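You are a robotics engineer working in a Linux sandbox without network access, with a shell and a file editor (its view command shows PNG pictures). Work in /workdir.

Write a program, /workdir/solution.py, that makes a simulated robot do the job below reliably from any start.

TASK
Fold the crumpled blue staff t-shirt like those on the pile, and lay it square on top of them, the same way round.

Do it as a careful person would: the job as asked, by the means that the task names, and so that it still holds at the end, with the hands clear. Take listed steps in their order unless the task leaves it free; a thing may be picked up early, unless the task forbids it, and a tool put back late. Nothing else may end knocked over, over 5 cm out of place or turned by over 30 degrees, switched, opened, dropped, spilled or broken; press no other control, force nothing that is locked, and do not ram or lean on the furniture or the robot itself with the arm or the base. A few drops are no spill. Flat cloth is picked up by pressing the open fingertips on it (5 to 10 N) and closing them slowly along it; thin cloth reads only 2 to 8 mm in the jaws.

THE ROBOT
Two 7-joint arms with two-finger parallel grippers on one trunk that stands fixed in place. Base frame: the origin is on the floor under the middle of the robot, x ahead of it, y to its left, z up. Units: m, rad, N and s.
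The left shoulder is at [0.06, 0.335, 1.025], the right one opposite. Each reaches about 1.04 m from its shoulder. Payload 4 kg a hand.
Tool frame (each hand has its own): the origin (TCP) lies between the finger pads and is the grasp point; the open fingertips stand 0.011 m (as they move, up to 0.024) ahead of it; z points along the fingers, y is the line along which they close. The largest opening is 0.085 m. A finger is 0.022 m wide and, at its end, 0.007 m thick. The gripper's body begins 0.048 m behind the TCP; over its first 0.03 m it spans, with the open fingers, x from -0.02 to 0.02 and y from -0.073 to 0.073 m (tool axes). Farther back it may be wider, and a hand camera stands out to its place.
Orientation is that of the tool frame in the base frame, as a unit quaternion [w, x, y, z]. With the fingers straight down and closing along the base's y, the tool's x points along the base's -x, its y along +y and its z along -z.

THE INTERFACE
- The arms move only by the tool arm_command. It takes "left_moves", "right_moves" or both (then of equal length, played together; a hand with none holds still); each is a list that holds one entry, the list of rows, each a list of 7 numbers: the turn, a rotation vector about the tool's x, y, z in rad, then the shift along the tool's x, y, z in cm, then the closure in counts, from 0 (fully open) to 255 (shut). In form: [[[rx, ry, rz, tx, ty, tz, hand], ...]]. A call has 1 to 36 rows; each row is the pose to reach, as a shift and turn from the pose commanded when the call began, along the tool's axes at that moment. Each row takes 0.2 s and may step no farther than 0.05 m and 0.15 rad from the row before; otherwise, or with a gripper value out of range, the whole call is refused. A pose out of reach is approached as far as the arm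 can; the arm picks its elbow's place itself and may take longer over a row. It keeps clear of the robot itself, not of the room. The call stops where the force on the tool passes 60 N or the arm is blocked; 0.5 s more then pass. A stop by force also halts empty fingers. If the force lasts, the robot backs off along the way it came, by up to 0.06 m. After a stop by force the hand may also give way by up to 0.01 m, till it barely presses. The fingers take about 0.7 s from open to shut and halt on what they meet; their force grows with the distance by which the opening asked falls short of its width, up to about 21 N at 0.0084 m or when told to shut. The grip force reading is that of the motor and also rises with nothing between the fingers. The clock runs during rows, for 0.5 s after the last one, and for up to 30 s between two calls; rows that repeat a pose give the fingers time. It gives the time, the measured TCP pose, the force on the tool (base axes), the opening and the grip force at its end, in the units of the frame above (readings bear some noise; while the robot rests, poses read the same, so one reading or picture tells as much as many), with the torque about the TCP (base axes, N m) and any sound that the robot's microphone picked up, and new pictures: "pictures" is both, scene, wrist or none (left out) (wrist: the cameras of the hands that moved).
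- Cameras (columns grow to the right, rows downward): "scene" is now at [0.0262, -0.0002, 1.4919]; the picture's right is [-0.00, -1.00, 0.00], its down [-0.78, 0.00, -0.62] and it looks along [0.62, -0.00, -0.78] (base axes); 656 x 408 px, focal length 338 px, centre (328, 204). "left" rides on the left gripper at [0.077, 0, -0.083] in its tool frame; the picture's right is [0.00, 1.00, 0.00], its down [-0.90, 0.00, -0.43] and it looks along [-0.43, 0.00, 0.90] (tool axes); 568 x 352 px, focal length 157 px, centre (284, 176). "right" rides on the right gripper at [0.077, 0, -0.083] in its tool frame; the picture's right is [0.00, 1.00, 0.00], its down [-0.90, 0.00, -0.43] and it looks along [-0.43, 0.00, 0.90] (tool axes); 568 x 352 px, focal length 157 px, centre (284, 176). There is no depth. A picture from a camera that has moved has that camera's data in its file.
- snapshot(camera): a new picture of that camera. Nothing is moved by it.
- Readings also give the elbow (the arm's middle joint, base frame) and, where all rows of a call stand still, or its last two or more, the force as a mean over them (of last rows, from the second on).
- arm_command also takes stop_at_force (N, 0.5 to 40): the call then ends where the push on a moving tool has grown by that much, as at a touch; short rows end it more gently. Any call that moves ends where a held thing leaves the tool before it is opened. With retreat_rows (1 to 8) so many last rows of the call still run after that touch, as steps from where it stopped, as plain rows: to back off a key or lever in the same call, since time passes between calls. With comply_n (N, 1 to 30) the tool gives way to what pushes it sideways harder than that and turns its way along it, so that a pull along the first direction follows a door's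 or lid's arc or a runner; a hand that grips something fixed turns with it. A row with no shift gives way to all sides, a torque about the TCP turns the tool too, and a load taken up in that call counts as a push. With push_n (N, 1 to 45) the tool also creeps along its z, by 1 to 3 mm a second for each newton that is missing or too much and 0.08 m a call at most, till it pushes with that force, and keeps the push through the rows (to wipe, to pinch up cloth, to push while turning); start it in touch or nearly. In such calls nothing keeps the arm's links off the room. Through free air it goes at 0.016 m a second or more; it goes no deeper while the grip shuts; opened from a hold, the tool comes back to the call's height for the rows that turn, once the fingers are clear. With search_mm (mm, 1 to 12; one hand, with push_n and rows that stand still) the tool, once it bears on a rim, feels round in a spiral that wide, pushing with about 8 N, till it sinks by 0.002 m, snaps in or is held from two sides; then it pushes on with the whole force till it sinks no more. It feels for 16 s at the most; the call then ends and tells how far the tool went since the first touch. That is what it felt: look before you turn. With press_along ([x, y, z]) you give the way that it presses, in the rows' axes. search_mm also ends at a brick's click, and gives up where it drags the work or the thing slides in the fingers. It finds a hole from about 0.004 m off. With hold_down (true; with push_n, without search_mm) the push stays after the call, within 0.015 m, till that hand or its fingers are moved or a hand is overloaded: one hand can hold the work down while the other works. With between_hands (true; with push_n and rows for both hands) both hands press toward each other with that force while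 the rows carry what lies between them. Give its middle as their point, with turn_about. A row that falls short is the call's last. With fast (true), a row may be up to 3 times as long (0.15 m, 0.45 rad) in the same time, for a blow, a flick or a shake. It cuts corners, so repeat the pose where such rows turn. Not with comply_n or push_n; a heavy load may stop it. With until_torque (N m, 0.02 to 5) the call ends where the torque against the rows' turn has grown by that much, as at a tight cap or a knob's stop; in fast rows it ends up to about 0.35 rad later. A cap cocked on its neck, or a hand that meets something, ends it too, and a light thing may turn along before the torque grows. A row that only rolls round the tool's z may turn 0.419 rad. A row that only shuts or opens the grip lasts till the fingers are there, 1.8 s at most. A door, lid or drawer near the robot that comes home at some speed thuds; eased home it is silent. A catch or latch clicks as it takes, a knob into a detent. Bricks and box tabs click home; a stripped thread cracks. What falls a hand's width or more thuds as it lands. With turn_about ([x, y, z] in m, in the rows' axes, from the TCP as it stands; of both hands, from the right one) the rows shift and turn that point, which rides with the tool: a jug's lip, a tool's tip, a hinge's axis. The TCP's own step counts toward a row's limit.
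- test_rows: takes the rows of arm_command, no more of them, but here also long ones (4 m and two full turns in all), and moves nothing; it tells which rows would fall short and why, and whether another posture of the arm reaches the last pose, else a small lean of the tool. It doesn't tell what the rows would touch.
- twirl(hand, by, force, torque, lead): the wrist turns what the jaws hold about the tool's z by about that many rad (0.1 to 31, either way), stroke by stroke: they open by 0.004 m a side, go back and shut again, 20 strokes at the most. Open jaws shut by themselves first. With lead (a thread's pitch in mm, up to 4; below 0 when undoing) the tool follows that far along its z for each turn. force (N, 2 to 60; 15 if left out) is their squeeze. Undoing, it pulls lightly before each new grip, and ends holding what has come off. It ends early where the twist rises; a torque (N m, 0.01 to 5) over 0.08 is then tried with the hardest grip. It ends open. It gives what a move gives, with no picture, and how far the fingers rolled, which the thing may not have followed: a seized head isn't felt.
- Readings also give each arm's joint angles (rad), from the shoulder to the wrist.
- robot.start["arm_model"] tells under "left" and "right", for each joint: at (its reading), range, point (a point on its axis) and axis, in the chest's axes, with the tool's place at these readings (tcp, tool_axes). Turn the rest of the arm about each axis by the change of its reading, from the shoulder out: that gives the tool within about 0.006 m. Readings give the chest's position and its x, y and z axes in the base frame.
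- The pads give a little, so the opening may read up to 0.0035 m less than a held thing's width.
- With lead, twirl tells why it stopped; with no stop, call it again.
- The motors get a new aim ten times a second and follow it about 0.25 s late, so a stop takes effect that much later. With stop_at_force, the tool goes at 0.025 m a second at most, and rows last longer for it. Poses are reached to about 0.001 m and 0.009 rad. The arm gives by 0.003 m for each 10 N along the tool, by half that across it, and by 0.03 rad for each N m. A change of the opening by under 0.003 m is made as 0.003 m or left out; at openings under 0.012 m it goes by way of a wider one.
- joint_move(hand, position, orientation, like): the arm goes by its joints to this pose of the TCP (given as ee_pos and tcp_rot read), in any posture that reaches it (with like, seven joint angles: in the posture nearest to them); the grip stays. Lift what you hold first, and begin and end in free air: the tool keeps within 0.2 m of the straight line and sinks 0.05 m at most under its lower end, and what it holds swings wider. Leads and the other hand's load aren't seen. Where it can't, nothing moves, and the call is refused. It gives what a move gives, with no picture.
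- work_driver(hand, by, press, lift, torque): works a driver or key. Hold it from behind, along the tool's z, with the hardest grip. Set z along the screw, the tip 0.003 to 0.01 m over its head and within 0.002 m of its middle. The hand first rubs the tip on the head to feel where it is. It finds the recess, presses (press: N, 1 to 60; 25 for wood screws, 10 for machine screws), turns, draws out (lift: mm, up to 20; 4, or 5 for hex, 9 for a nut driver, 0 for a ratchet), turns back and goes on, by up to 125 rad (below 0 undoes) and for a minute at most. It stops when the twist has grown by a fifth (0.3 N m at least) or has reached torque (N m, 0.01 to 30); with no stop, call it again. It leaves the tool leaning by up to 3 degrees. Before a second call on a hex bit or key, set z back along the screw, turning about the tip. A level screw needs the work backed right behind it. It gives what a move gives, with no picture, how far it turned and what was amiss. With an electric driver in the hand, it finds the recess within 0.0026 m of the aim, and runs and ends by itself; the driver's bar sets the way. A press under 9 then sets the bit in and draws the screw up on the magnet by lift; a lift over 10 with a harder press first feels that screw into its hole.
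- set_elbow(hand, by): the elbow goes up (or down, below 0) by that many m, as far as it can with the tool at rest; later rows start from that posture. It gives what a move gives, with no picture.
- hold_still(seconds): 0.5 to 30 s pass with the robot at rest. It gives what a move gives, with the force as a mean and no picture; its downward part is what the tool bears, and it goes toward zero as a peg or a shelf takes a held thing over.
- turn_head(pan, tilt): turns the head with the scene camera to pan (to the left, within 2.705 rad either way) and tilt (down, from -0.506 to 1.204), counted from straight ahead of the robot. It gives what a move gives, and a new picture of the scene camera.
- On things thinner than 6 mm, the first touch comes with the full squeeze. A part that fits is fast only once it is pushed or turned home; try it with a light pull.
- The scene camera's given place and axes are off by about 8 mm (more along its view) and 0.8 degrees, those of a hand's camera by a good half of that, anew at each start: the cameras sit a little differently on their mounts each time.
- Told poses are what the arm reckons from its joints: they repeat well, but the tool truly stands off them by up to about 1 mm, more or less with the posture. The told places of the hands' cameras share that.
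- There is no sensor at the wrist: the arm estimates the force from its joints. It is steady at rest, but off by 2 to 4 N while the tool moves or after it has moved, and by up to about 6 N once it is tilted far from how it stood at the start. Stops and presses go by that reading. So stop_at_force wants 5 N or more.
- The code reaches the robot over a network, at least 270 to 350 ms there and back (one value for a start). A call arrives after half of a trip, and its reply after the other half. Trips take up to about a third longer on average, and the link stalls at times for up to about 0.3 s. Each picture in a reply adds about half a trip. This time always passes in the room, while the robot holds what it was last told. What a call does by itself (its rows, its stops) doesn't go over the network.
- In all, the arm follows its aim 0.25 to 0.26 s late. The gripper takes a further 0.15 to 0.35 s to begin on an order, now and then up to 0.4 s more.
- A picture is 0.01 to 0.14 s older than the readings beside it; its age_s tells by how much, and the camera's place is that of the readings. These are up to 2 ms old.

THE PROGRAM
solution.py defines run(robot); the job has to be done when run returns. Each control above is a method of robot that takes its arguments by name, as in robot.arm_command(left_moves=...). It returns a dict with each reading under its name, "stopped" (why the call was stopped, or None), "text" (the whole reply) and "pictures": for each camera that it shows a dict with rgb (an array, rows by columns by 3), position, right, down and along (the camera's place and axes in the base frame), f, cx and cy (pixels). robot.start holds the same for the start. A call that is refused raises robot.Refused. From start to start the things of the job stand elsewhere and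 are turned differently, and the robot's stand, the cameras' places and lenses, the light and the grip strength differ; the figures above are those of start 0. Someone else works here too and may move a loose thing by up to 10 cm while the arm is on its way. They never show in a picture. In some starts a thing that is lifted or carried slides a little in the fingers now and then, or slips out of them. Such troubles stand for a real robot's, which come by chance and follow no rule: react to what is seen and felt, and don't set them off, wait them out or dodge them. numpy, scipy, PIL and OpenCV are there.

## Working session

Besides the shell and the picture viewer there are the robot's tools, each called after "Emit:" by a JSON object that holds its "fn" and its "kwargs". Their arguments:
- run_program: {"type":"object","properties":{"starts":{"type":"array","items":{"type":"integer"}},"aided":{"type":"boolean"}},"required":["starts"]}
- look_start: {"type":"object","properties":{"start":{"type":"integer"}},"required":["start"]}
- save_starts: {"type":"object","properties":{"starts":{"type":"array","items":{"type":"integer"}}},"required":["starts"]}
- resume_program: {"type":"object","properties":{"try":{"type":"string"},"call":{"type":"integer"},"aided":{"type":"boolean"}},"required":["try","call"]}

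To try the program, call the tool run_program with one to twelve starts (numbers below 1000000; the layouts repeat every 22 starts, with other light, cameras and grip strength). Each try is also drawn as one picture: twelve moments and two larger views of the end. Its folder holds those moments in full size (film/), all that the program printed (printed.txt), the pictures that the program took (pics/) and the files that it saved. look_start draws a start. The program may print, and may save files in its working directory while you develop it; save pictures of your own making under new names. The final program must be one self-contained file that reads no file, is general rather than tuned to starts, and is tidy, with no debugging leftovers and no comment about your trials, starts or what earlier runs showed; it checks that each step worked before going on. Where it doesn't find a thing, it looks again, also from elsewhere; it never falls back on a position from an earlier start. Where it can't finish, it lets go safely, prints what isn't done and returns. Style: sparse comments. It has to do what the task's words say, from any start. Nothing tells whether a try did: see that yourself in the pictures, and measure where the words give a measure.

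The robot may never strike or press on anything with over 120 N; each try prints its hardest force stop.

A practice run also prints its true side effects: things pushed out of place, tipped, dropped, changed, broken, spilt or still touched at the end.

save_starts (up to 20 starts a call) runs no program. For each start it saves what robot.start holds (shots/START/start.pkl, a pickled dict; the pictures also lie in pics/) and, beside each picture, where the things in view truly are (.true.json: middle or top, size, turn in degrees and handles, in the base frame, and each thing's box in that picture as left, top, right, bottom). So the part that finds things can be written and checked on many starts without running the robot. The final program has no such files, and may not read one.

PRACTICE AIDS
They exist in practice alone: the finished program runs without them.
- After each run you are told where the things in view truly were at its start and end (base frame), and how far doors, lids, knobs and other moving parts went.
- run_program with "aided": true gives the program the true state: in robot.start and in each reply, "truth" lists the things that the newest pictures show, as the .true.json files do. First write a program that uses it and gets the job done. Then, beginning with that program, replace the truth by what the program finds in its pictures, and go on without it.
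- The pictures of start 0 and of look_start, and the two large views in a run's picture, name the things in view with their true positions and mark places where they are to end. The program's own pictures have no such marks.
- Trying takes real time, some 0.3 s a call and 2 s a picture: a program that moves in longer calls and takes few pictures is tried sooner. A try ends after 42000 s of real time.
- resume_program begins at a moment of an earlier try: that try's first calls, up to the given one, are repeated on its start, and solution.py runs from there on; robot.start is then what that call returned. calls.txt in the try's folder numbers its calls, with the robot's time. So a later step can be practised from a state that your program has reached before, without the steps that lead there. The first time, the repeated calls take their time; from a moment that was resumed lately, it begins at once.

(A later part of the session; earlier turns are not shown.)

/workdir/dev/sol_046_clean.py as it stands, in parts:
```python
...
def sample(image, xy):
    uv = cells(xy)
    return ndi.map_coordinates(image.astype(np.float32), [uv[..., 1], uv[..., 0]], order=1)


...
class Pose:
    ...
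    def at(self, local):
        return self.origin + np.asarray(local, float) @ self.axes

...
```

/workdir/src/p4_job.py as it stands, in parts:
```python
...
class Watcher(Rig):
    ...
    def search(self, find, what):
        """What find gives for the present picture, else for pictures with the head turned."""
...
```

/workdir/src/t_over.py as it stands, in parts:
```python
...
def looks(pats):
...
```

View /workdir/pics/t.png

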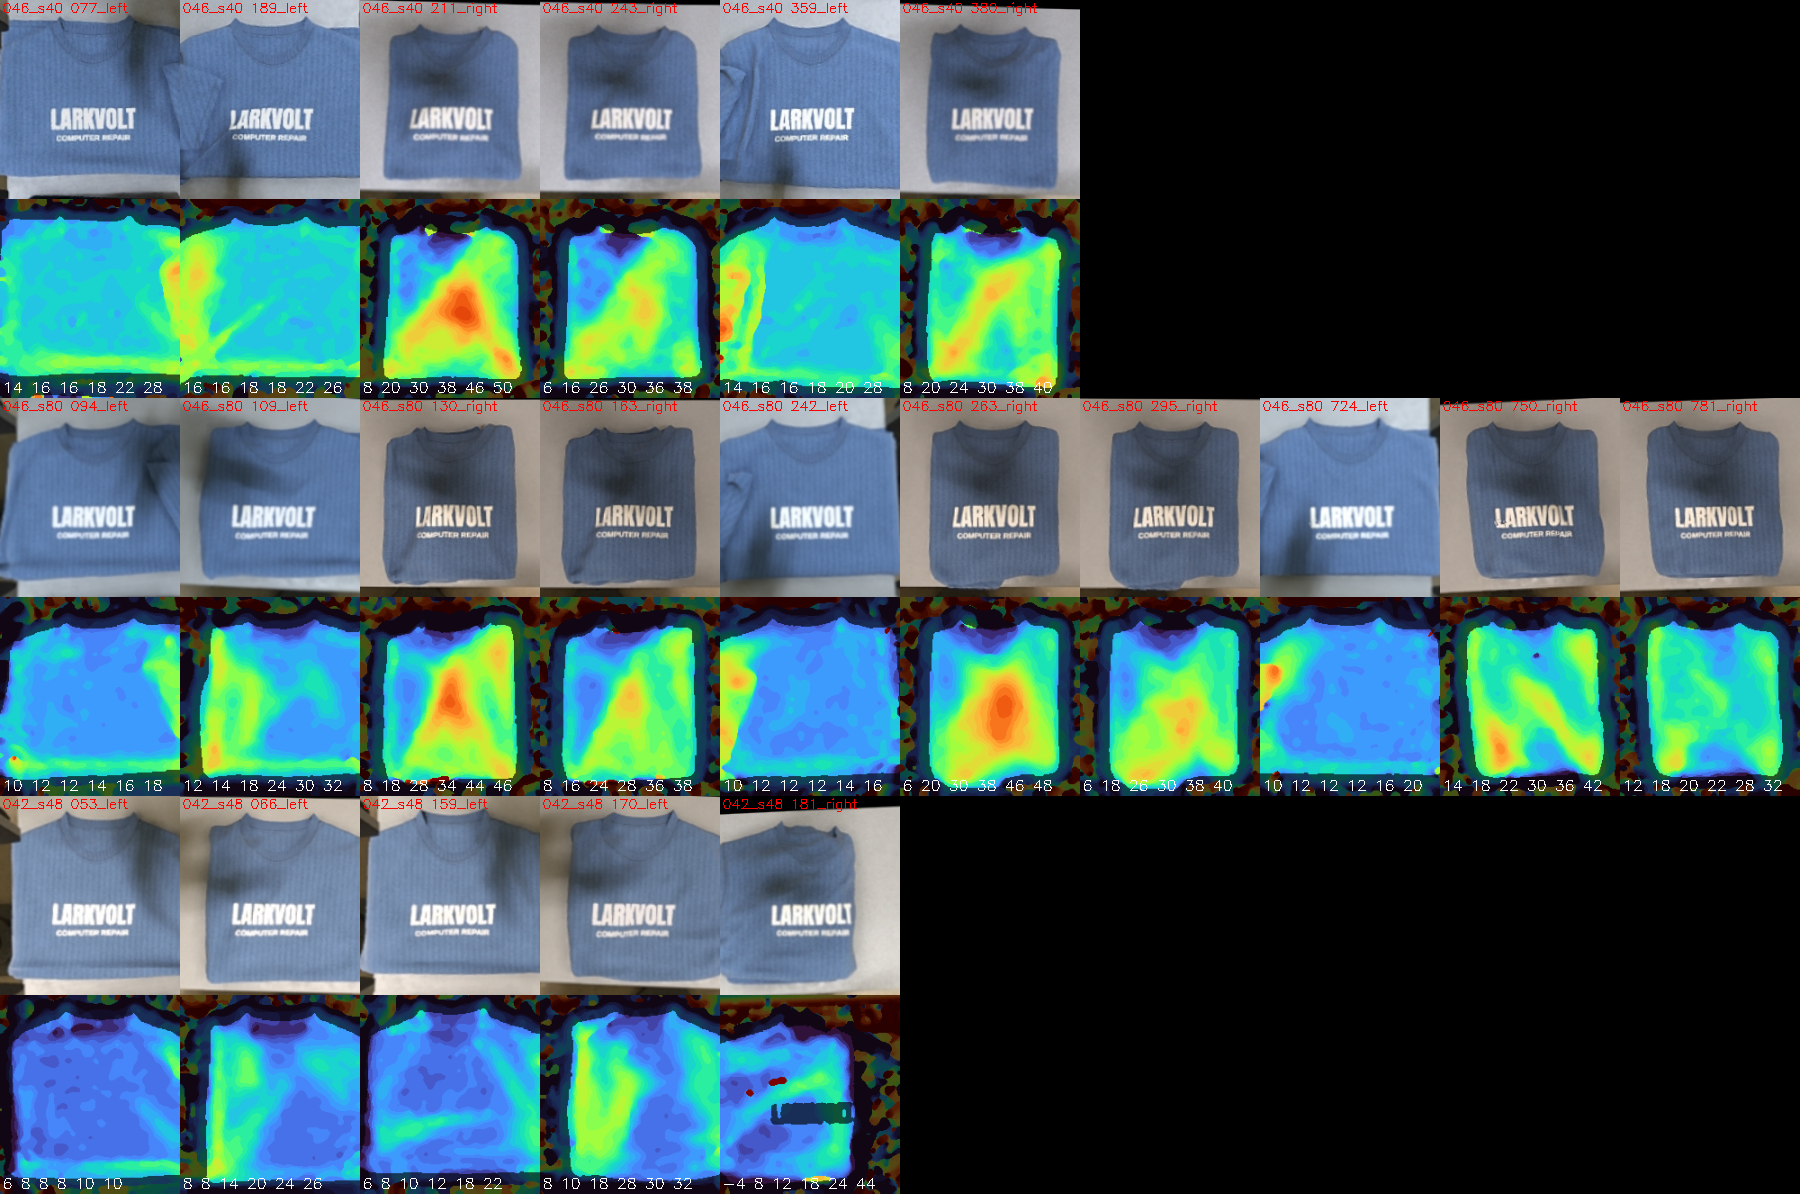

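```bash
cd /workdir; cat src/dev_tail.py; cat dev/lg.py; tail -60 runs/042_start61/printed.txt | head -30 | cut -c1-220; for s in 40 41 74 116; do echo $s; tail -62 runs/046_start$s/calls.txt | awk '{printf "%s:%.1f ", $1, $2-p; p=$2} END {print ""}'; done
```

```text
# ================= DEV
import time as _time, pickle as _pickle
np.set_printoptions(suppress=True, precision=3, linewidth=220)
_T0 = _time.time()
DEV_PICS = True
def _truth(self, piles=False):
    s = ''
    for t in self.read.get('truth', []):
        if 'staff' in t['name']:
            s += '\n      ' + ' '.join(f'{k}={v}'.replace(' ', '') for k, v in t.items() if k not in ('name', 'box', 'centre'))
        elif piles and 'folded' in t['name']:
            s += f"\n      pile {t['centre']} {t['yaw']}"
    return s
_move = Rig.move
def _logged(self, ways, pictures='none', **o):
    import sys
    name = sys._getframe(1).f_code.co_name
    if name in ('carry', 'press'): name = sys._getframe(2).f_code.co_name
    if DEV_PICS and pictures == 'none' and name in ('stretch', 'lift'): pictures = 'scene'
    why = _move(self, ways, pictures, **o)
    s = f"[{name}] t={self.read['clock']:.1f} real={_time.time() - _T0:.0f} {(why or '')[:90]}"
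    for h in ways:
        p = self.measured(h)[0]
        s += f" | {h[0]} {p} e={1000 * np.linalg.norm(p - self.at[h][:3]):.0f}/{1000 * np.linalg.norm(turn_between(self.turn_of(h, self.at[h]), self.measured(h)[1])):.0f} F={np.round(self.read[h + '_force'], 0)} g={1000 * self.gap(h):.1f}"
    s += ''.join(f" q{h[0]}={np.round(self.read[h + '_joint angles'], 1).tolist()}".replace(', ', ',') for h in ways)
    txt = self.read.get('text', '')
    if 'short' in txt[:400] or 'sound' in txt or 'thud' in txt: s += '\n      TEXT ' + ' '.join(l for l in txt.split('\n') if any(w in l for w in ('short', 'sound', 'thud')))[:300]
    print(s + (_truth(self, True) if name in ('look',) else ''), flush=True)
    return why
Rig.move = _logged
def _wrap(name):
    f = getattr(Job, name)
    def g(self, *a, **k):
        r = f(self, *a, **k)
        show = lambda v: (v.origin, round(np.degrees(v.angle), 1)) if isinstance(v, Pose) else show(v[0]) if isinstance(v, tuple) and isinstance(v[0], Pose) else v
        print('  ==', name, show(r), {'find_pile': lambda: show(self.pile), 'measure_fold': lambda: self.fold_drop, 'inspect': lambda: (show(self.under), show(self.pile)),
              'survey': lambda: (self.table, self.print_z, self.near_edge, self.left_edge)}.get(name, lambda: '')(), flush=True)
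        return r
    setattr(Job, name, g)
for _n in ('survey', 'find_pile', 'mark', 'measure_fold', 'lying_flat', 'cross_spots', 'side_spots', 'corner_spots', 'differs', 'spread', 'sweep_flap', 'inspect', 'single_hold'):
    _wrap(_n)
_look = Watcher.look
def _look2(self, *a):
    _look(self, *a)
    keep = {k: v for k, v in self.__dict__.items() if k in ('mounts', 'table', 'print_z', 'pile_top', 'near_edge', 'left_edge', 'pile', 'home', 'expected', 'fold_drop', 'tried', 'swept', 'at', 'aim')}
    keep = {k: (('pose', v.origin, v.angle) if isinstance(v, Pose) else v) for k, v in keep.items()}
    _pickle.dump(keep, open(f"state_{self.read['clock']:.1f}.pkl", 'wb'))
Watcher.look = _look2
def restore(robot, blob):
    job = Job(robot)
    for k, v in _pickle.loads(blob).items():
        if k in ('at', 'aim'): continue
        setattr(job, k, Pose(*v[1:]) if isinstance(v, tuple) and len(v) == 3 and isinstance(v[0], str) else v)
    return job

_init = Rig.__init__
def _init2(self, robot):
    _init(self, robot)
    class R:
        def __getattr__(r, k): return getattr(robot, k)
        def arm_command(r, **k):
            rep = robot.arm_command(**k)
            txt = ' '.join(l for l in rep.get('text', '').split('\n') if not any(l.startswith(w) for w in ('left_', 'right_', 'clock', 'chest', 'head', 'truth')))
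            if not rep['stopped'] and any(w in txt for w in ('short', 'reach', 'clear', 'itself')): print('      SAID', txt[:420], flush=True)
            self.text = rep.get('text', '')
            return rep
    self.robot = R()
Rig.__init__ = _init2
def closeups(job):
    c = job.pile.origin
    job.move({'right': [dict(xy=PARK['right'], z=1.05, lean=(0, 0))], 'left': [dict(xy=c + [0, 0.4], z=0.95, yaw=0.5 * PI, lean=(0, -0.6), grip=0)]})
    job.move({'left': [dict(z=0.8, lean=(0, -1.3))]}, 'wrist')
_fold = Job.fold
def _fold2(self):
    _fold(self); closeups(self)
Job.fold = _fold2

_fls = Job.take_side
def _fls2(self, mark, across, z, far):
    if z > self.table + 0.02: self.check_smooth(mark, z, (-0.11, 0.14), 1)
    _fls(self, mark, across, z, far)
Job.take_side = _fls2

_heights = Job.heights
def _heights2(self, *a):
    r = _heights(self, *a); print('  == heights', np.percentile(r[1][10:], [5, 25, 50, 75, 90, 98]), flush=True); return r
Job.heights = _heights2
import sys,glob,re
for f in sorted(glob.glob(f'/workdir/runs/{sys.argv[1]}*/printed.txt')):
    print('#',f)
    for l in open(f):
        l=re.sub(r'np\.float64\(([-\d.e]+)\)',lambda m:f'{float(m.group(1)):.3f}',l.rstrip()).replace('array','').replace('  ',' ')
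        l=re.sub(r' corners=\S+','',l); l=re.sub(r' real=\d+','',l); l=l.replace('stopped in row','stop').replace('the force on the tool changed by as much as','F')
        if 'differs False' in l or l.startswith(' File') or '~~' in l: continue
        if len(sys.argv)>2 and not re.search(sys.argv[2],l): continue
        print(l[:200])
[lift] t=267.8 real=3208  | l [ 0.554 -0.279  1.017] e=7/6 F=[ 1. -1. -2.] g=5.9 | r [ 0.8   -0.275  1.015] e=10/6 F=[-0. -1. -2.] g=6.3
[lay] t=271.0 real=3289  | l [ 0.553 -0.115  0.84 ] e=2/8 F=[ 2. -2. -2.] g=5.9 | r [ 0.801 -0.113  0.84 ] e=1/7 F=[-2. -2.  0.] g=6.3
[lay] t=272.6 real=3332  | l [ 0.554 -0.063  0.806] e=1/8 F=[ 1. -3.  0.] g=6.3 | r [ 0.8   -0.064  0.806] e=1/4 F=[-2. -2. -1.] g=6.3
[look] t=279.2 real=3399  | l [0.479 0.621 1.048] e=3/5 F=[-0. -3. -1.] g=42.5 | r [ 0.421 -0.68   1.049] e=2/6 F=[-1. -1.  0.] g=41.4
      corners=[[0.854,-0.332,0.791],[0.843,-0.046,0.794],[0.527,-0.059,0.804],[0.526,-0.323,0.8]] top_z=0.816 own_corners=[[0.838,-0.134,0.781],[0.826,-0.21,0.79],[0.736,-0.148,0.78],[0.74,-0.225,0.787]] lies_open=0.29 n
[mark] t=283.7 real=3402  | r [ 0.599 -0.182  1.084] e=1/6 F=[ 0. -1. -0.] g=84.7
  == mark (array([ 0.659, -0.186]), np.float64(1.5)) 
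[heights] t=285.4 real=3404  | r [ 0.648 -0.107  1.084] e=1/5 F=[ 0. -1. -0.] g=84.7
[heights] t=288.1 real=3406  | r [ 0.714 -0.201  1.085] e=1/6 F=[ 1. -1.  0.] g=84.7
[heights] t=290.1 real=3408  | r [ 0.594 -0.24   1.085] e=1/6 F=[ 0. -2. -0.] g=84.7
  == heights [0.016 0.024 0.028 0.032 0.038 0.042]
[pat] t=292.7 real=3417  | r [ 0.727 -0.196  0.818] e=1/4 F=[ 1. -1.  1.] g=31.1
[pat] t=295.0 real=3481 stopped in row 6 (right hand): the force on the tool changed by as much as was asked; the  | r [ 0.727 -0.195  0.799] e=0/6 F=[ 0. -1.  4.] g=31.1
[pat] t=296.2 real=3516  | r [ 0.727 -0.196  0.847] e=3/7 F=[-1. -2. -1.] g=31.1
[pat] t=297.5 real=3523  | r [ 0.706 -0.159  0.821] e=4/6 F=[ 0. -2.  2.] g=31.1
[pat] t=299.9 real=3587 stopped in row 6 (right hand): the force on the tool changed by as much as was asked; the  | r [ 0.708 -0.161  0.799] e=0/7 F=[-0. -1.  4.] g=31.4
[pat] t=301.2 real=3619  | r [ 0.707 -0.161  0.848] e=2/5 F=[ 0. -2. -1.] g=31.1
[pat] t=302.6 real=3629  | r [ 0.668 -0.143  0.817] e=2/6 F=[ 2. -2.  0.] g=31.1
[pat] t=305.0 real=3678 stopped in row 6 (right hand): the force on the tool changed by as much as was asked; the  | r [ 0.672 -0.143  0.797] e=0/6 F=[ 1. -2.  4.] g=31.1
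[pat] t=306.3 real=3710  | r [ 0.671 -0.144  0.848] e=2/7 F=[ 1. -2. -1.] g=31.1
[pat] t=307.9 real=3716  | r [ 0.763 -0.212  0.821] e=3/6 F=[ 1. -2.  1.] g=31.1
[pat] t=310.3 real=3772 stopped in row 6 (right hand): the force on the tool changed by as much as was asked; the  | r [ 0.761 -0.212  0.799] e=0/6 F=[-0. -1.  4.] g=31.1
[pat] t=311.6 real=3805  | r [ 0.761 -0.212  0.847] e=2/1 F=[-0. -2.  0.] g=31.1
[pat] t=313.4 real=3815  | r [ 0.687 -0.211  0.818] e=1/4 F=[ 1. -2. -0.] g=31.1
[pat] t=315.8 real=3867 stopped in row 6 (right hand): the force on the tool changed by as much as was asked; the  | r [ 0.689 -0.211  0.797] e=0/6 F=[ 0. -2.  3.] g=31.4
[pat] t=317.1 real=3894  | r [ 0.688 -0.212  0.848] e=2/4 F=[ 1. -2. -1.] g=31.1
[pat] t=318.8 real=3905  | r [ 0.729 -0.235  0.817] e=1/6 F=[ 0. -3. -1.] g=31.1
[pat] t=321.1 real=3961 stopped in row 6 (right hand): the force on the tool changed by as much as was asked; the  | r [ 0.73  -0.235  0.799] e=0/4 F=[-0. -2.  2.] g=31.1
[pat] t=322.4 real=3991  | r [ 0.729 -0.236  0.848] e=2/4 F=[ 1. -2.  0.] g=31.1
[pat] t=324.5 real=3999  | r [ 0.553 -0.304  0.819] e=1/2 F=[ 0. -2.  1.] g=31.1
40
339:1200.2 340:1.9 341:6.2 342:2.7 343:10.7 344:4.7 345:4.0 346:1.6 347:6.7 348:2.8 349:0.3 350:3.6 351:4.9 352:2.3 353:10.3 354:2.9 355:3.1 356:1.5 357:5.3 358:4.5 359:2.4 360:2.0 361:2.0 362:2.9 363:2.4 364:1.3 365:2.1 366:2.2 367:1.2 368:2.1 369:2.2 370:1.3 371:2.3 372:2.5 373:1.4 374:2.0 375:2.1 376:1.3 377:1.6 378:2.2 379:1.3 380:1.9 381:2.2 382:1.3 383:2.4 384:2.4 385:1.4 386:2.5 387:2.4 388:1.3 389:2.4 390:1.8 391:2.1 392:1.9 393:3.8 394:1.9 395:1.5 396:6.7 397:1.4 398:4.3 399:4.6 400:3.1 
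41
77:298.6 78:2.6 79:5.2 80:1.8 81:4.8 82:7.7 83:3.9 84:4.1 85:1.4 86:6.6 87:2.5 88:0.4 89:3.6 90:5.1 91:2.4 92:13.9 93:3.7 94:2.3 95:2.2 96:6.7 97:3.7 98:1.7 99:2.6 100:1.9 101:2.8 102:2.4 103:1.2 104:1.8 105:2.6 106:1.4 107:1.6 108:2.3 109:1.4 110:2.4 111:2.3 112:1.2 113:2.4 114:2.4 115:1.2 116:2.2 117:2.1 118:1.3 119:2.6 120:2.4 121:1.2 122:1.9 123:2.3 124:1.4 125:2.8 126:2.4 127:1.3 128:3.0 129:1.8 130:2.6 131:2.0 132:4.5 133:2.0 134:1.5 135:6.3 136:4.6 137:4.6 138:2.5 
74
58:223.8 59:9.3 60:3.6 61:3.6 62:1.4 63:6.2 64:2.3 65:0.3 66:4.2 67:4.9 68:2.3 69:10.2 70:2.0 71:2.2 72:1.7 73:7.8 74:3.6 75:3.0 76:1.6 77:6.6 78:4.3 79:1.7 80:2.5 81:1.8 82:2.5 83:2.3 84:1.3 85:3.2 86:2.3 87:1.9 88:2.3 89:2.3 90:1.2 91:2.7 92:2.2 93:1.2 94:3.0 95:2.3 96:1.1 97:2.4 98:2.3 99:1.1 100:2.6 101:2.1 102:1.2 103:2.5 104:2.2 105:1.3 106:1.5 107:2.1 108:1.2 109:2.4 110:2.4 111:1.9 112:1.8 113:4.1 114:1.9 115:1.4 116:6.6 117:4.4 118:3.9 119:2.9 
116
58:233.2 59:2.6 60:2.0 61:6.0 62:2.4 63:10.7 64:4.0 65:4.5 66:1.5 67:6.9 68:3.5 69:0.4 70:3.7 71:4.9 72:2.4 73:10.7 74:3.0 75:3.1 76:1.4 77:6.2 78:4.5 79:1.7 80:1.9 81:2.0 82:2.8 83:2.2 84:1.2 85:1.9 86:2.3 87:1.3 88:2.6 89:2.4 90:1.6 91:3.1 92:2.3 93:1.3 94:1.6 95:2.4 96:1.3 97:1.8 98:2.3 99:1.2 100:1.6 101:2.3 102:1.4 103:2.0 104:2.6 105:1.4 106:1.7 107:2.4 108:1.4 109:2.3 110:1.6 111:1.9 112:2.0 113:3.7 114:2.1 115:1.4 116:5.3 117:4.4 118:4.0 119:3.7 
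```

```bash
cd /workdir; cat > dev/gaps.py <<'EOF'
import glob,re
for f in sorted(glob.glob('/workdir/runs/03[4-9]*/printed.txt')+glob.glob('/workdir/runs/04[0-5]*/printed.txt')):
    L=open(f).read().split('\n'); seq=[]; on=False
    for l in L:
        if '== mark' in l:
            if seq: print(f.split('/')[-2],' '.join(seq))
            seq=[]; on=True; continue
        m=re.match(r'\[(\w+)\]',l)
        if on and m and m.group(1) in('grab','lift','lay'):
            g=re.findall(r'\| (\w) \[([^\]]*)\].*?g=([\d.]+)',l)
            if all(float(x[2])<15 for x in g): seq.append(m.group(1)[:2]+('*' if 'stopped' in l else '')+':'+'/'.join(x[0]+x[2] for x in g)+(f'(z{g[0][1].split()[2]})' if not seq else ''))
        if on and m and m.group(1)=='look': on=False
        if not on and seq and 'own_corners' in l and 'top' not in seq[-1]:
            seq.append(re.search(r'own_corners=\S+',l).group(0)[12:]+' '+re.search(r'top_z=\S+',l).group(0))
    if seq: print(f.split('/')[-2],' '.join(seq))
EOF
python3 dev/gaps.py | grep 'z0.7[6-9]' | cut -c1-260
```

```text
036_start1 gr:l8.9/r6.0(z0.796) li:l4.3/r5.5 la:l4.3/r5.5 la:l4.3/r5.5 [[0.813,-0.143,0.781],[0.807,-0.215,0.786],[0.741,-0.144,0.78],[0.759,-0.219,0.798]] top_z=0.819
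036_start3 gr:l8.5/r6.7(z0.796) li:l4.1/r5.9 la:l4.1/r5.9 la:l4.1/r5.9 [[0.83,-0.13,0.781],[0.798,-0.201,0.787],[0.733,-0.147,0.78],[0.739,-0.232,0.79]] top_z=0.825
036_start7 gr:l6.5/r6.1(z0.796) li:l4.3/r5.0 la:l4.3/r5.0 la:l4.7/r5.0 [[0.823,-0.128,0.781],[0.802,-0.206,0.79],[0.72,-0.157,0.78],[0.74,-0.223,0.799]] top_z=0.823
036_start9 gr:l8.0/r8.0(z0.795) li:l3.8/r6.6 la:l3.8/r6.6 la:l4.6/r7.7 [[0.841,-0.115,0.781],[0.833,-0.213,0.784],[0.723,-0.141,0.784],[0.742,-0.222,0.794]] top_z=0.816
037_start22 gr:l4.5/r8.8(z0.795) li:l4.0/r4.8 la:l3.5/r4.8 la:l4.0/r4.8 [[0.781,-0.141,0.781],[0.745,-0.32,0.799],[0.709,-0.167,0.78],[0.737,-0.21,0.788]] top_z=0.823
037_start24 gr:l7.4/r7.0(z0.794) li:l3.9/r6.2 la:l3.9/r6.2 la:l3.9/r6.2 [[0.812,-0.12,0.781],[0.821,-0.222,0.787],[0.725,-0.15,0.78],[0.725,-0.213,0.789]] top_z=0.822
037_start27 gr:l8.0/r5.3(z0.795) gr:r6.8 li:l4.8/r6.5 la:l4.8/r6.5 la:l4.8/r6.5 [[0.833,-0.119,0.781],[0.783,-0.192,0.781],[0.719,-0.163,0.786],[0.756,-0.221,0.794]] top_z=0.814
037_start28 gr:l7.6/r7.9(z0.795) li:l4.0/r6.8 la:l4.0/r6.8 la:l4.0/r7.2 [[0.839,-0.134,0.781],[0.815,-0.237,0.781],[0.733,-0.158,0.78],[0.749,-0.222,0.791]] top_z=0.81
037_start30 gr:l4.4/r7.2(z0.795) li:l4.0/r4.4 la:l4.0/r4.4 la:l4.0/r4.4 [[0.834,-0.128,0.781],[0.819,-0.205,0.788],[0.732,-0.137,0.78],[0.745,-0.225,0.788]] top_z=0.821
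037_start35 gr:l7.6/r8.9(z0.795) li:l6.3/r7.9 la:l6.3/r7.9 la:l6.3/r7.9 [[0.834,-0.127,0.781],[0.811,-0.188,0.786],[0.735,-0.162,0.78],[0.739,-0.223,0.796]] top_z=0.819
038_start11 gr:l7.2/r4.4(z0.794) gr:r4.4 gr:r7.2 li:l6.0/r4.4 la:l4.4/r4.4 la:l4.4/r4.4 [[0.813,-0.163,0.781],[0.828,-0.238,0.781],[0.728,-0.148,0.78],[0.746,-0.211,0.783]] top_z=0.834
038_start12 gr:l5.2/r4.3(z0.796) gr:r6.5 li:l4.3/r5.9 la:l4.3/r5.9 la:l4.9/r5.9 [[0.819,-0.156,0.781],[0.832,-0.237,0.781],[0.707,-0.152,0.793],[0.736,-0.215,0.794]] top_z=0.826
038_start14 gr:l6.6/r6.3(z0.795) li:l5.9/r5.6 la:l5.9/r5.6 la:l5.9/r5.6 [[0.815,-0.183,0.781],[0.848,-0.261,0.781],[0.739,-0.152,0.78],[0.717,-0.223,0.784]] top_z=0.821
038_start15 gr:l7.2/r8.0(z0.795) li:l6.4/r6.4 la:l6.0/r6.4 la:l6.4/r6.8 [[0.801,-0.135,0.783],[0.813,-0.212,0.781],[0.723,-0.148,0.78],[0.753,-0.216,0.789]] top_z=0.816
038_start16 gr:l5.7/r6.3(z0.795) li:l4.8/r6.3 la:l4.8/r6.3 la:l5.1/r6.3 [[0.84,-0.114,0.781],[0.827,-0.24,0.786],[0.74,-0.141,0.78],[0.749,-0.226,0.785]] top_z=0.818
038_start17 gr:l4.3/r6.7(z0.794) li:l3.5/r6.7 la:l3.5/r6.7 la:l3.5/r6.7 [[0.823,-0.117,0.781],[0.812,-0.237,0.783],[0.705,-0.143,0.78],[0.754,-0.217,0.785]] top_z=0.819
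040_start11 gr:l7.2/r8.4(z0.794) li:l4.4/r4.8 la:l4.4/r4.8 la:l4.4/r4.8 [[0.809,-0.166,0.781],[0.825,-0.24,0.781],[0.728,-0.147,0.78],[0.74,-0.222,0.787]] top_z=0.832
042_start44 gr:l8.0/r8.4(z0.795) li:l4.6/r4.9 la:l4.6/r4.9 la:l4.6/r4.9 [[0.825,-0.134,0.781],[0.826,-0.231,0.781],[0.738,-0.169,0.781],[0.736,-0.225,0.801]] top_z=0.817
042_start52 gr:l8.0/r8.0(z0.796) li:l6.5/r4.7 la:l6.5/r4.7 la:l6.5/r4.7 [[0.818,-0.135,0.781],[0.796,-0.209,0.787],[0.737,-0.159,0.781],[0.741,-0.227,0.795]] top_z=0.825
042_start61 gr:l6.7/r7.8(z0.795) li:l5.9/r6.3 la:l5.9/r6.3 la:l6.3/r6.3 [[0.838,-0.134,0.781],[0.826,-0.21,0.79],[0.736,-0.148,0.78],[0.74,-0.225,0.787]] top_z=0.816
```

```bash
cd /workdir; grep own_corners runs/042_start61/printed.txt | tail -1; grep own_corners runs/042_start52/printed.txt | tail -1; grep own_corners runs/042_start44/printed.txt | tail -1; grep own_corners runs/041_start11/printed.txt | tail -1; grep -h "== heights" runs/042_start{61,52,44}/printed.txt; python3 -c "
import json,glob
f=sorted(glob.glob('shots/*/pics/*scene*.true.json'))[0]; print(open(f).read()[:2500])"
```

```text
      corners=[[0.867,-0.378,0.789],[0.544,-0.368,0.81],[0.528,-0.632,0.795],[0.863,-0.648,0.796]] top_z=0.812 own_corners=[[0.848,-0.454,0.781],[0.834,-0.531,0.79],[0.747,-0.466,0.78],[0.746,-0.541,0.787]] lies_open=0.29 neck=[0.874,-0.518,0.781]
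      corners=[[0.864,-0.699,0.791],[0.861,-0.422,0.798],[0.535,-0.426,0.802],[0.518,-0.689,0.794]] top_z=0.814 own_corners=[[0.826,-0.502,0.781],[0.802,-0.575,0.784],[0.744,-0.524,0.78],[0.746,-0.592,0.792]] lies_open=0.3 neck=[0.873,-0.568,0.781]
      corners=[[0.858,-0.359,0.789],[0.542,-0.352,0.804],[0.522,-0.628,0.797],[0.856,-0.645,0.79]] top_z=0.814 own_corners=[[0.834,-0.453,0.781],[0.832,-0.55,0.781],[0.747,-0.484,0.78],[0.742,-0.54,0.795]] lies_open=0.3 neck=[0.873,-0.51,0.781]
      corners=[[0.852,-0.327,0.793],[0.844,-0.039,0.799],[0.527,-0.052,0.791],[0.53,-0.322,0.806]] top_z=0.821 own_corners=[[0.809,-0.166,0.781],[0.825,-0.24,0.781],[0.726,-0.15,0.78],[0.74,-0.222,0.784]] lies_open=0.3 neck=[0.866,-0.194,0.781]
  == heights [0.012 0.012 0.014 0.014 0.014 0.022]
  == heights [0.012 0.014 0.014 0.014 0.016 0.018]
  == heights [0.012 0.014 0.02  0.024 0.028 0.032]
  == heights [0.016 0.024 0.028 0.032 0.038 0.042]
  == heights [0.016 0.022 0.026 0.03  0.032 0.034]
  == heights [0.012 0.012 0.014 0.014 0.014 0.016]
  == heights [0.01  0.012 0.012 0.012 0.016 0.02 ]
  == heights [0.008 0.01  0.016 0.02  0.024 0.026]
  == heights [0.012 0.018 0.026 0.032 0.038 0.044]
  == heights [0.01  0.018 0.022 0.026 0.03  0.032]
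  == heights [0.008 0.01  0.01  0.01  0.012 0.012]
  == heights [0.006 0.008 0.01  0.012 0.014 0.018]
  == heights [0.012 0.014 0.022 0.026 0.03  0.032]
  == heights [0.018 0.024 0.026 0.03  0.032 0.036]
  == heights [0.016 0.024 0.026 0.028 0.03  0.032]
{"time_s": 0.0, "things": [{"name": "blue staff t-shirt", "centre": [0.627, 0.056, 0.761], "corners": [[0.678, -0.258, 0.749], [0.667, 0.298, 0.783], [0.495, 0.183, 0.751], [0.607, -0.284, 0.754]], "top_z": 0.801, "own_corners": [[0.542, -0.045, 0.742], [0.545, -0.078, 0.742], [0.507, 0.159, 0.742], [0.59, 0.282, 0.747]], "lies_open": 0.27, "neck": [0.721, 0.218, 0.745], "box": [218, 172, 428, 245]}]}
```

```bash
cd /workdir/src; cat > t_out.py <<'EOF'
from t_over import *
ims=[]
want={'042_start44':[142],'042_start52':[113],'042_start61':[116],'046_start116':[130],'046_start40':[243,411],'046_start41':[147],'046_start74':[130],'046_start79':[427],'046_start80':[163,295,781]}
for name,v,z,mark,cloth in looks(['042','046']):
    r,n=name.split()
    if int(n[:3]) not in want.get(r,[]): continue
    d=np.arange(0.05,0.25,0.001)
    run=lambda G:(1000*d[0]+(sample(cloth,mark.at(G))>0.5).cumprod(1).sum(1)).astype(int)
    near=run(np.stack(np.meshgrid(-d,np.linspace(-0.11,0.11,12)),-1))
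    left=run(np.stack(np.meshgrid(d,np.linspace(-0.09,0.15,9)),-1)[...,::-1]); right=run(np.stack(np.meshgrid(-d,np.linspace(-0.09,0.15,9)),-1)[...,::-1])
    print(name[9:-6],near,left,right)
    g=np.stack(np.meshgrid(np.arange(0.26,-0.19,-0.0012),np.arange(0.18,-0.18,-0.0012),indexing='ij'),-1)
    top=v.top(z); im=np.dstack([sample(top[...,c],mark.at(g)) for c in range(3)]); im=(im*150/np.median(im[100:300,80:220,2])).clip(0,255).astype(np.uint8)
    im=np.ascontiguousarray(im); cv2.putText(im,name.replace('start','s'),(2,12),0,0.5,(255,0,0),1); ims.append(im)
c=6
while len(ims)%c: ims.append(ims[0]*0)
Image.fromarray(np.vstack([np.hstack(ims[i:i+c]) for i in range(0,len(ims),c)])).save('/workdir/pics/t.png')
EOF
python3 t_out.py
```

```text
44 142 [135 135 133 130 130 130 130 130 130 132 135 138] [146 146 143 143 143 143 143 140 140] [150 150 150 150 148 151 151 151 148]
52 113 [147 149 150 147 145 142 140 140 138 138 140 141] [142 142 142 142 143 143 143 143 137] [147 146 146 146 146 143 143 143 140]
61 116 [137 135 135 132 130 130 130 130 130 129 129 134] [143 143 146 146 145 145 145 148 148] [146 148 148 145 146 146 146 146 146]
116 130 [139 140 138 138 136 134 131 129 127 127 130 128] [138 139 139 140 140 143 143 144 137] [148 147 147 146 143 143 140 140 139]
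40 243 [126 125 125 125 125 125 125 125 127 129 129 129] [147 145 144 142 142 139 139 139 138] [159 155 152 149 149 150 150 147 148]
40 411 [149 149 145 145 142 141 138 138 137 134 136 138] [138 142 141 140 139 139 135 132 131] [148 149 147 148 149 150 151 154 157]
41 147 [152 151 150 147 147 147 146 146 146 145 145 152] [142 142 141 141 140 140 139 136 133] [141 142 145 145 146 146 144 140 133]
74 130 [138 135 131 126 126 126 124 124 124 122 122 120] [136 135 137 139 142 145 147 145 143] [155 155 152 150 147 146 144 138 133]
79 427 [131 131 131 129 129 128 126 125 123 123 128 130] [133 135 135 138 138 137 140 140 140] [145 146 146 146 146 144 144 144 144]
80 163 [132 132 134 135 135 137 140 140 140 145 145 140] [152 152 150 150 150 150 149 145 143] [144 147 146 144 144 141 141 143 141]
80 295 [127 127 127 132 137 157 156 156 156 156 156 141] [136 136 136 136 136 135 135 133 130] [153 150 150 150 148 148 151 153 153]
80 781 [123 124 127 127 128 129 129 130 131 129 128 122] [127 130 134 137 138 142 143 139 140] [159 161 160 156 153 152 151 150 152]
```

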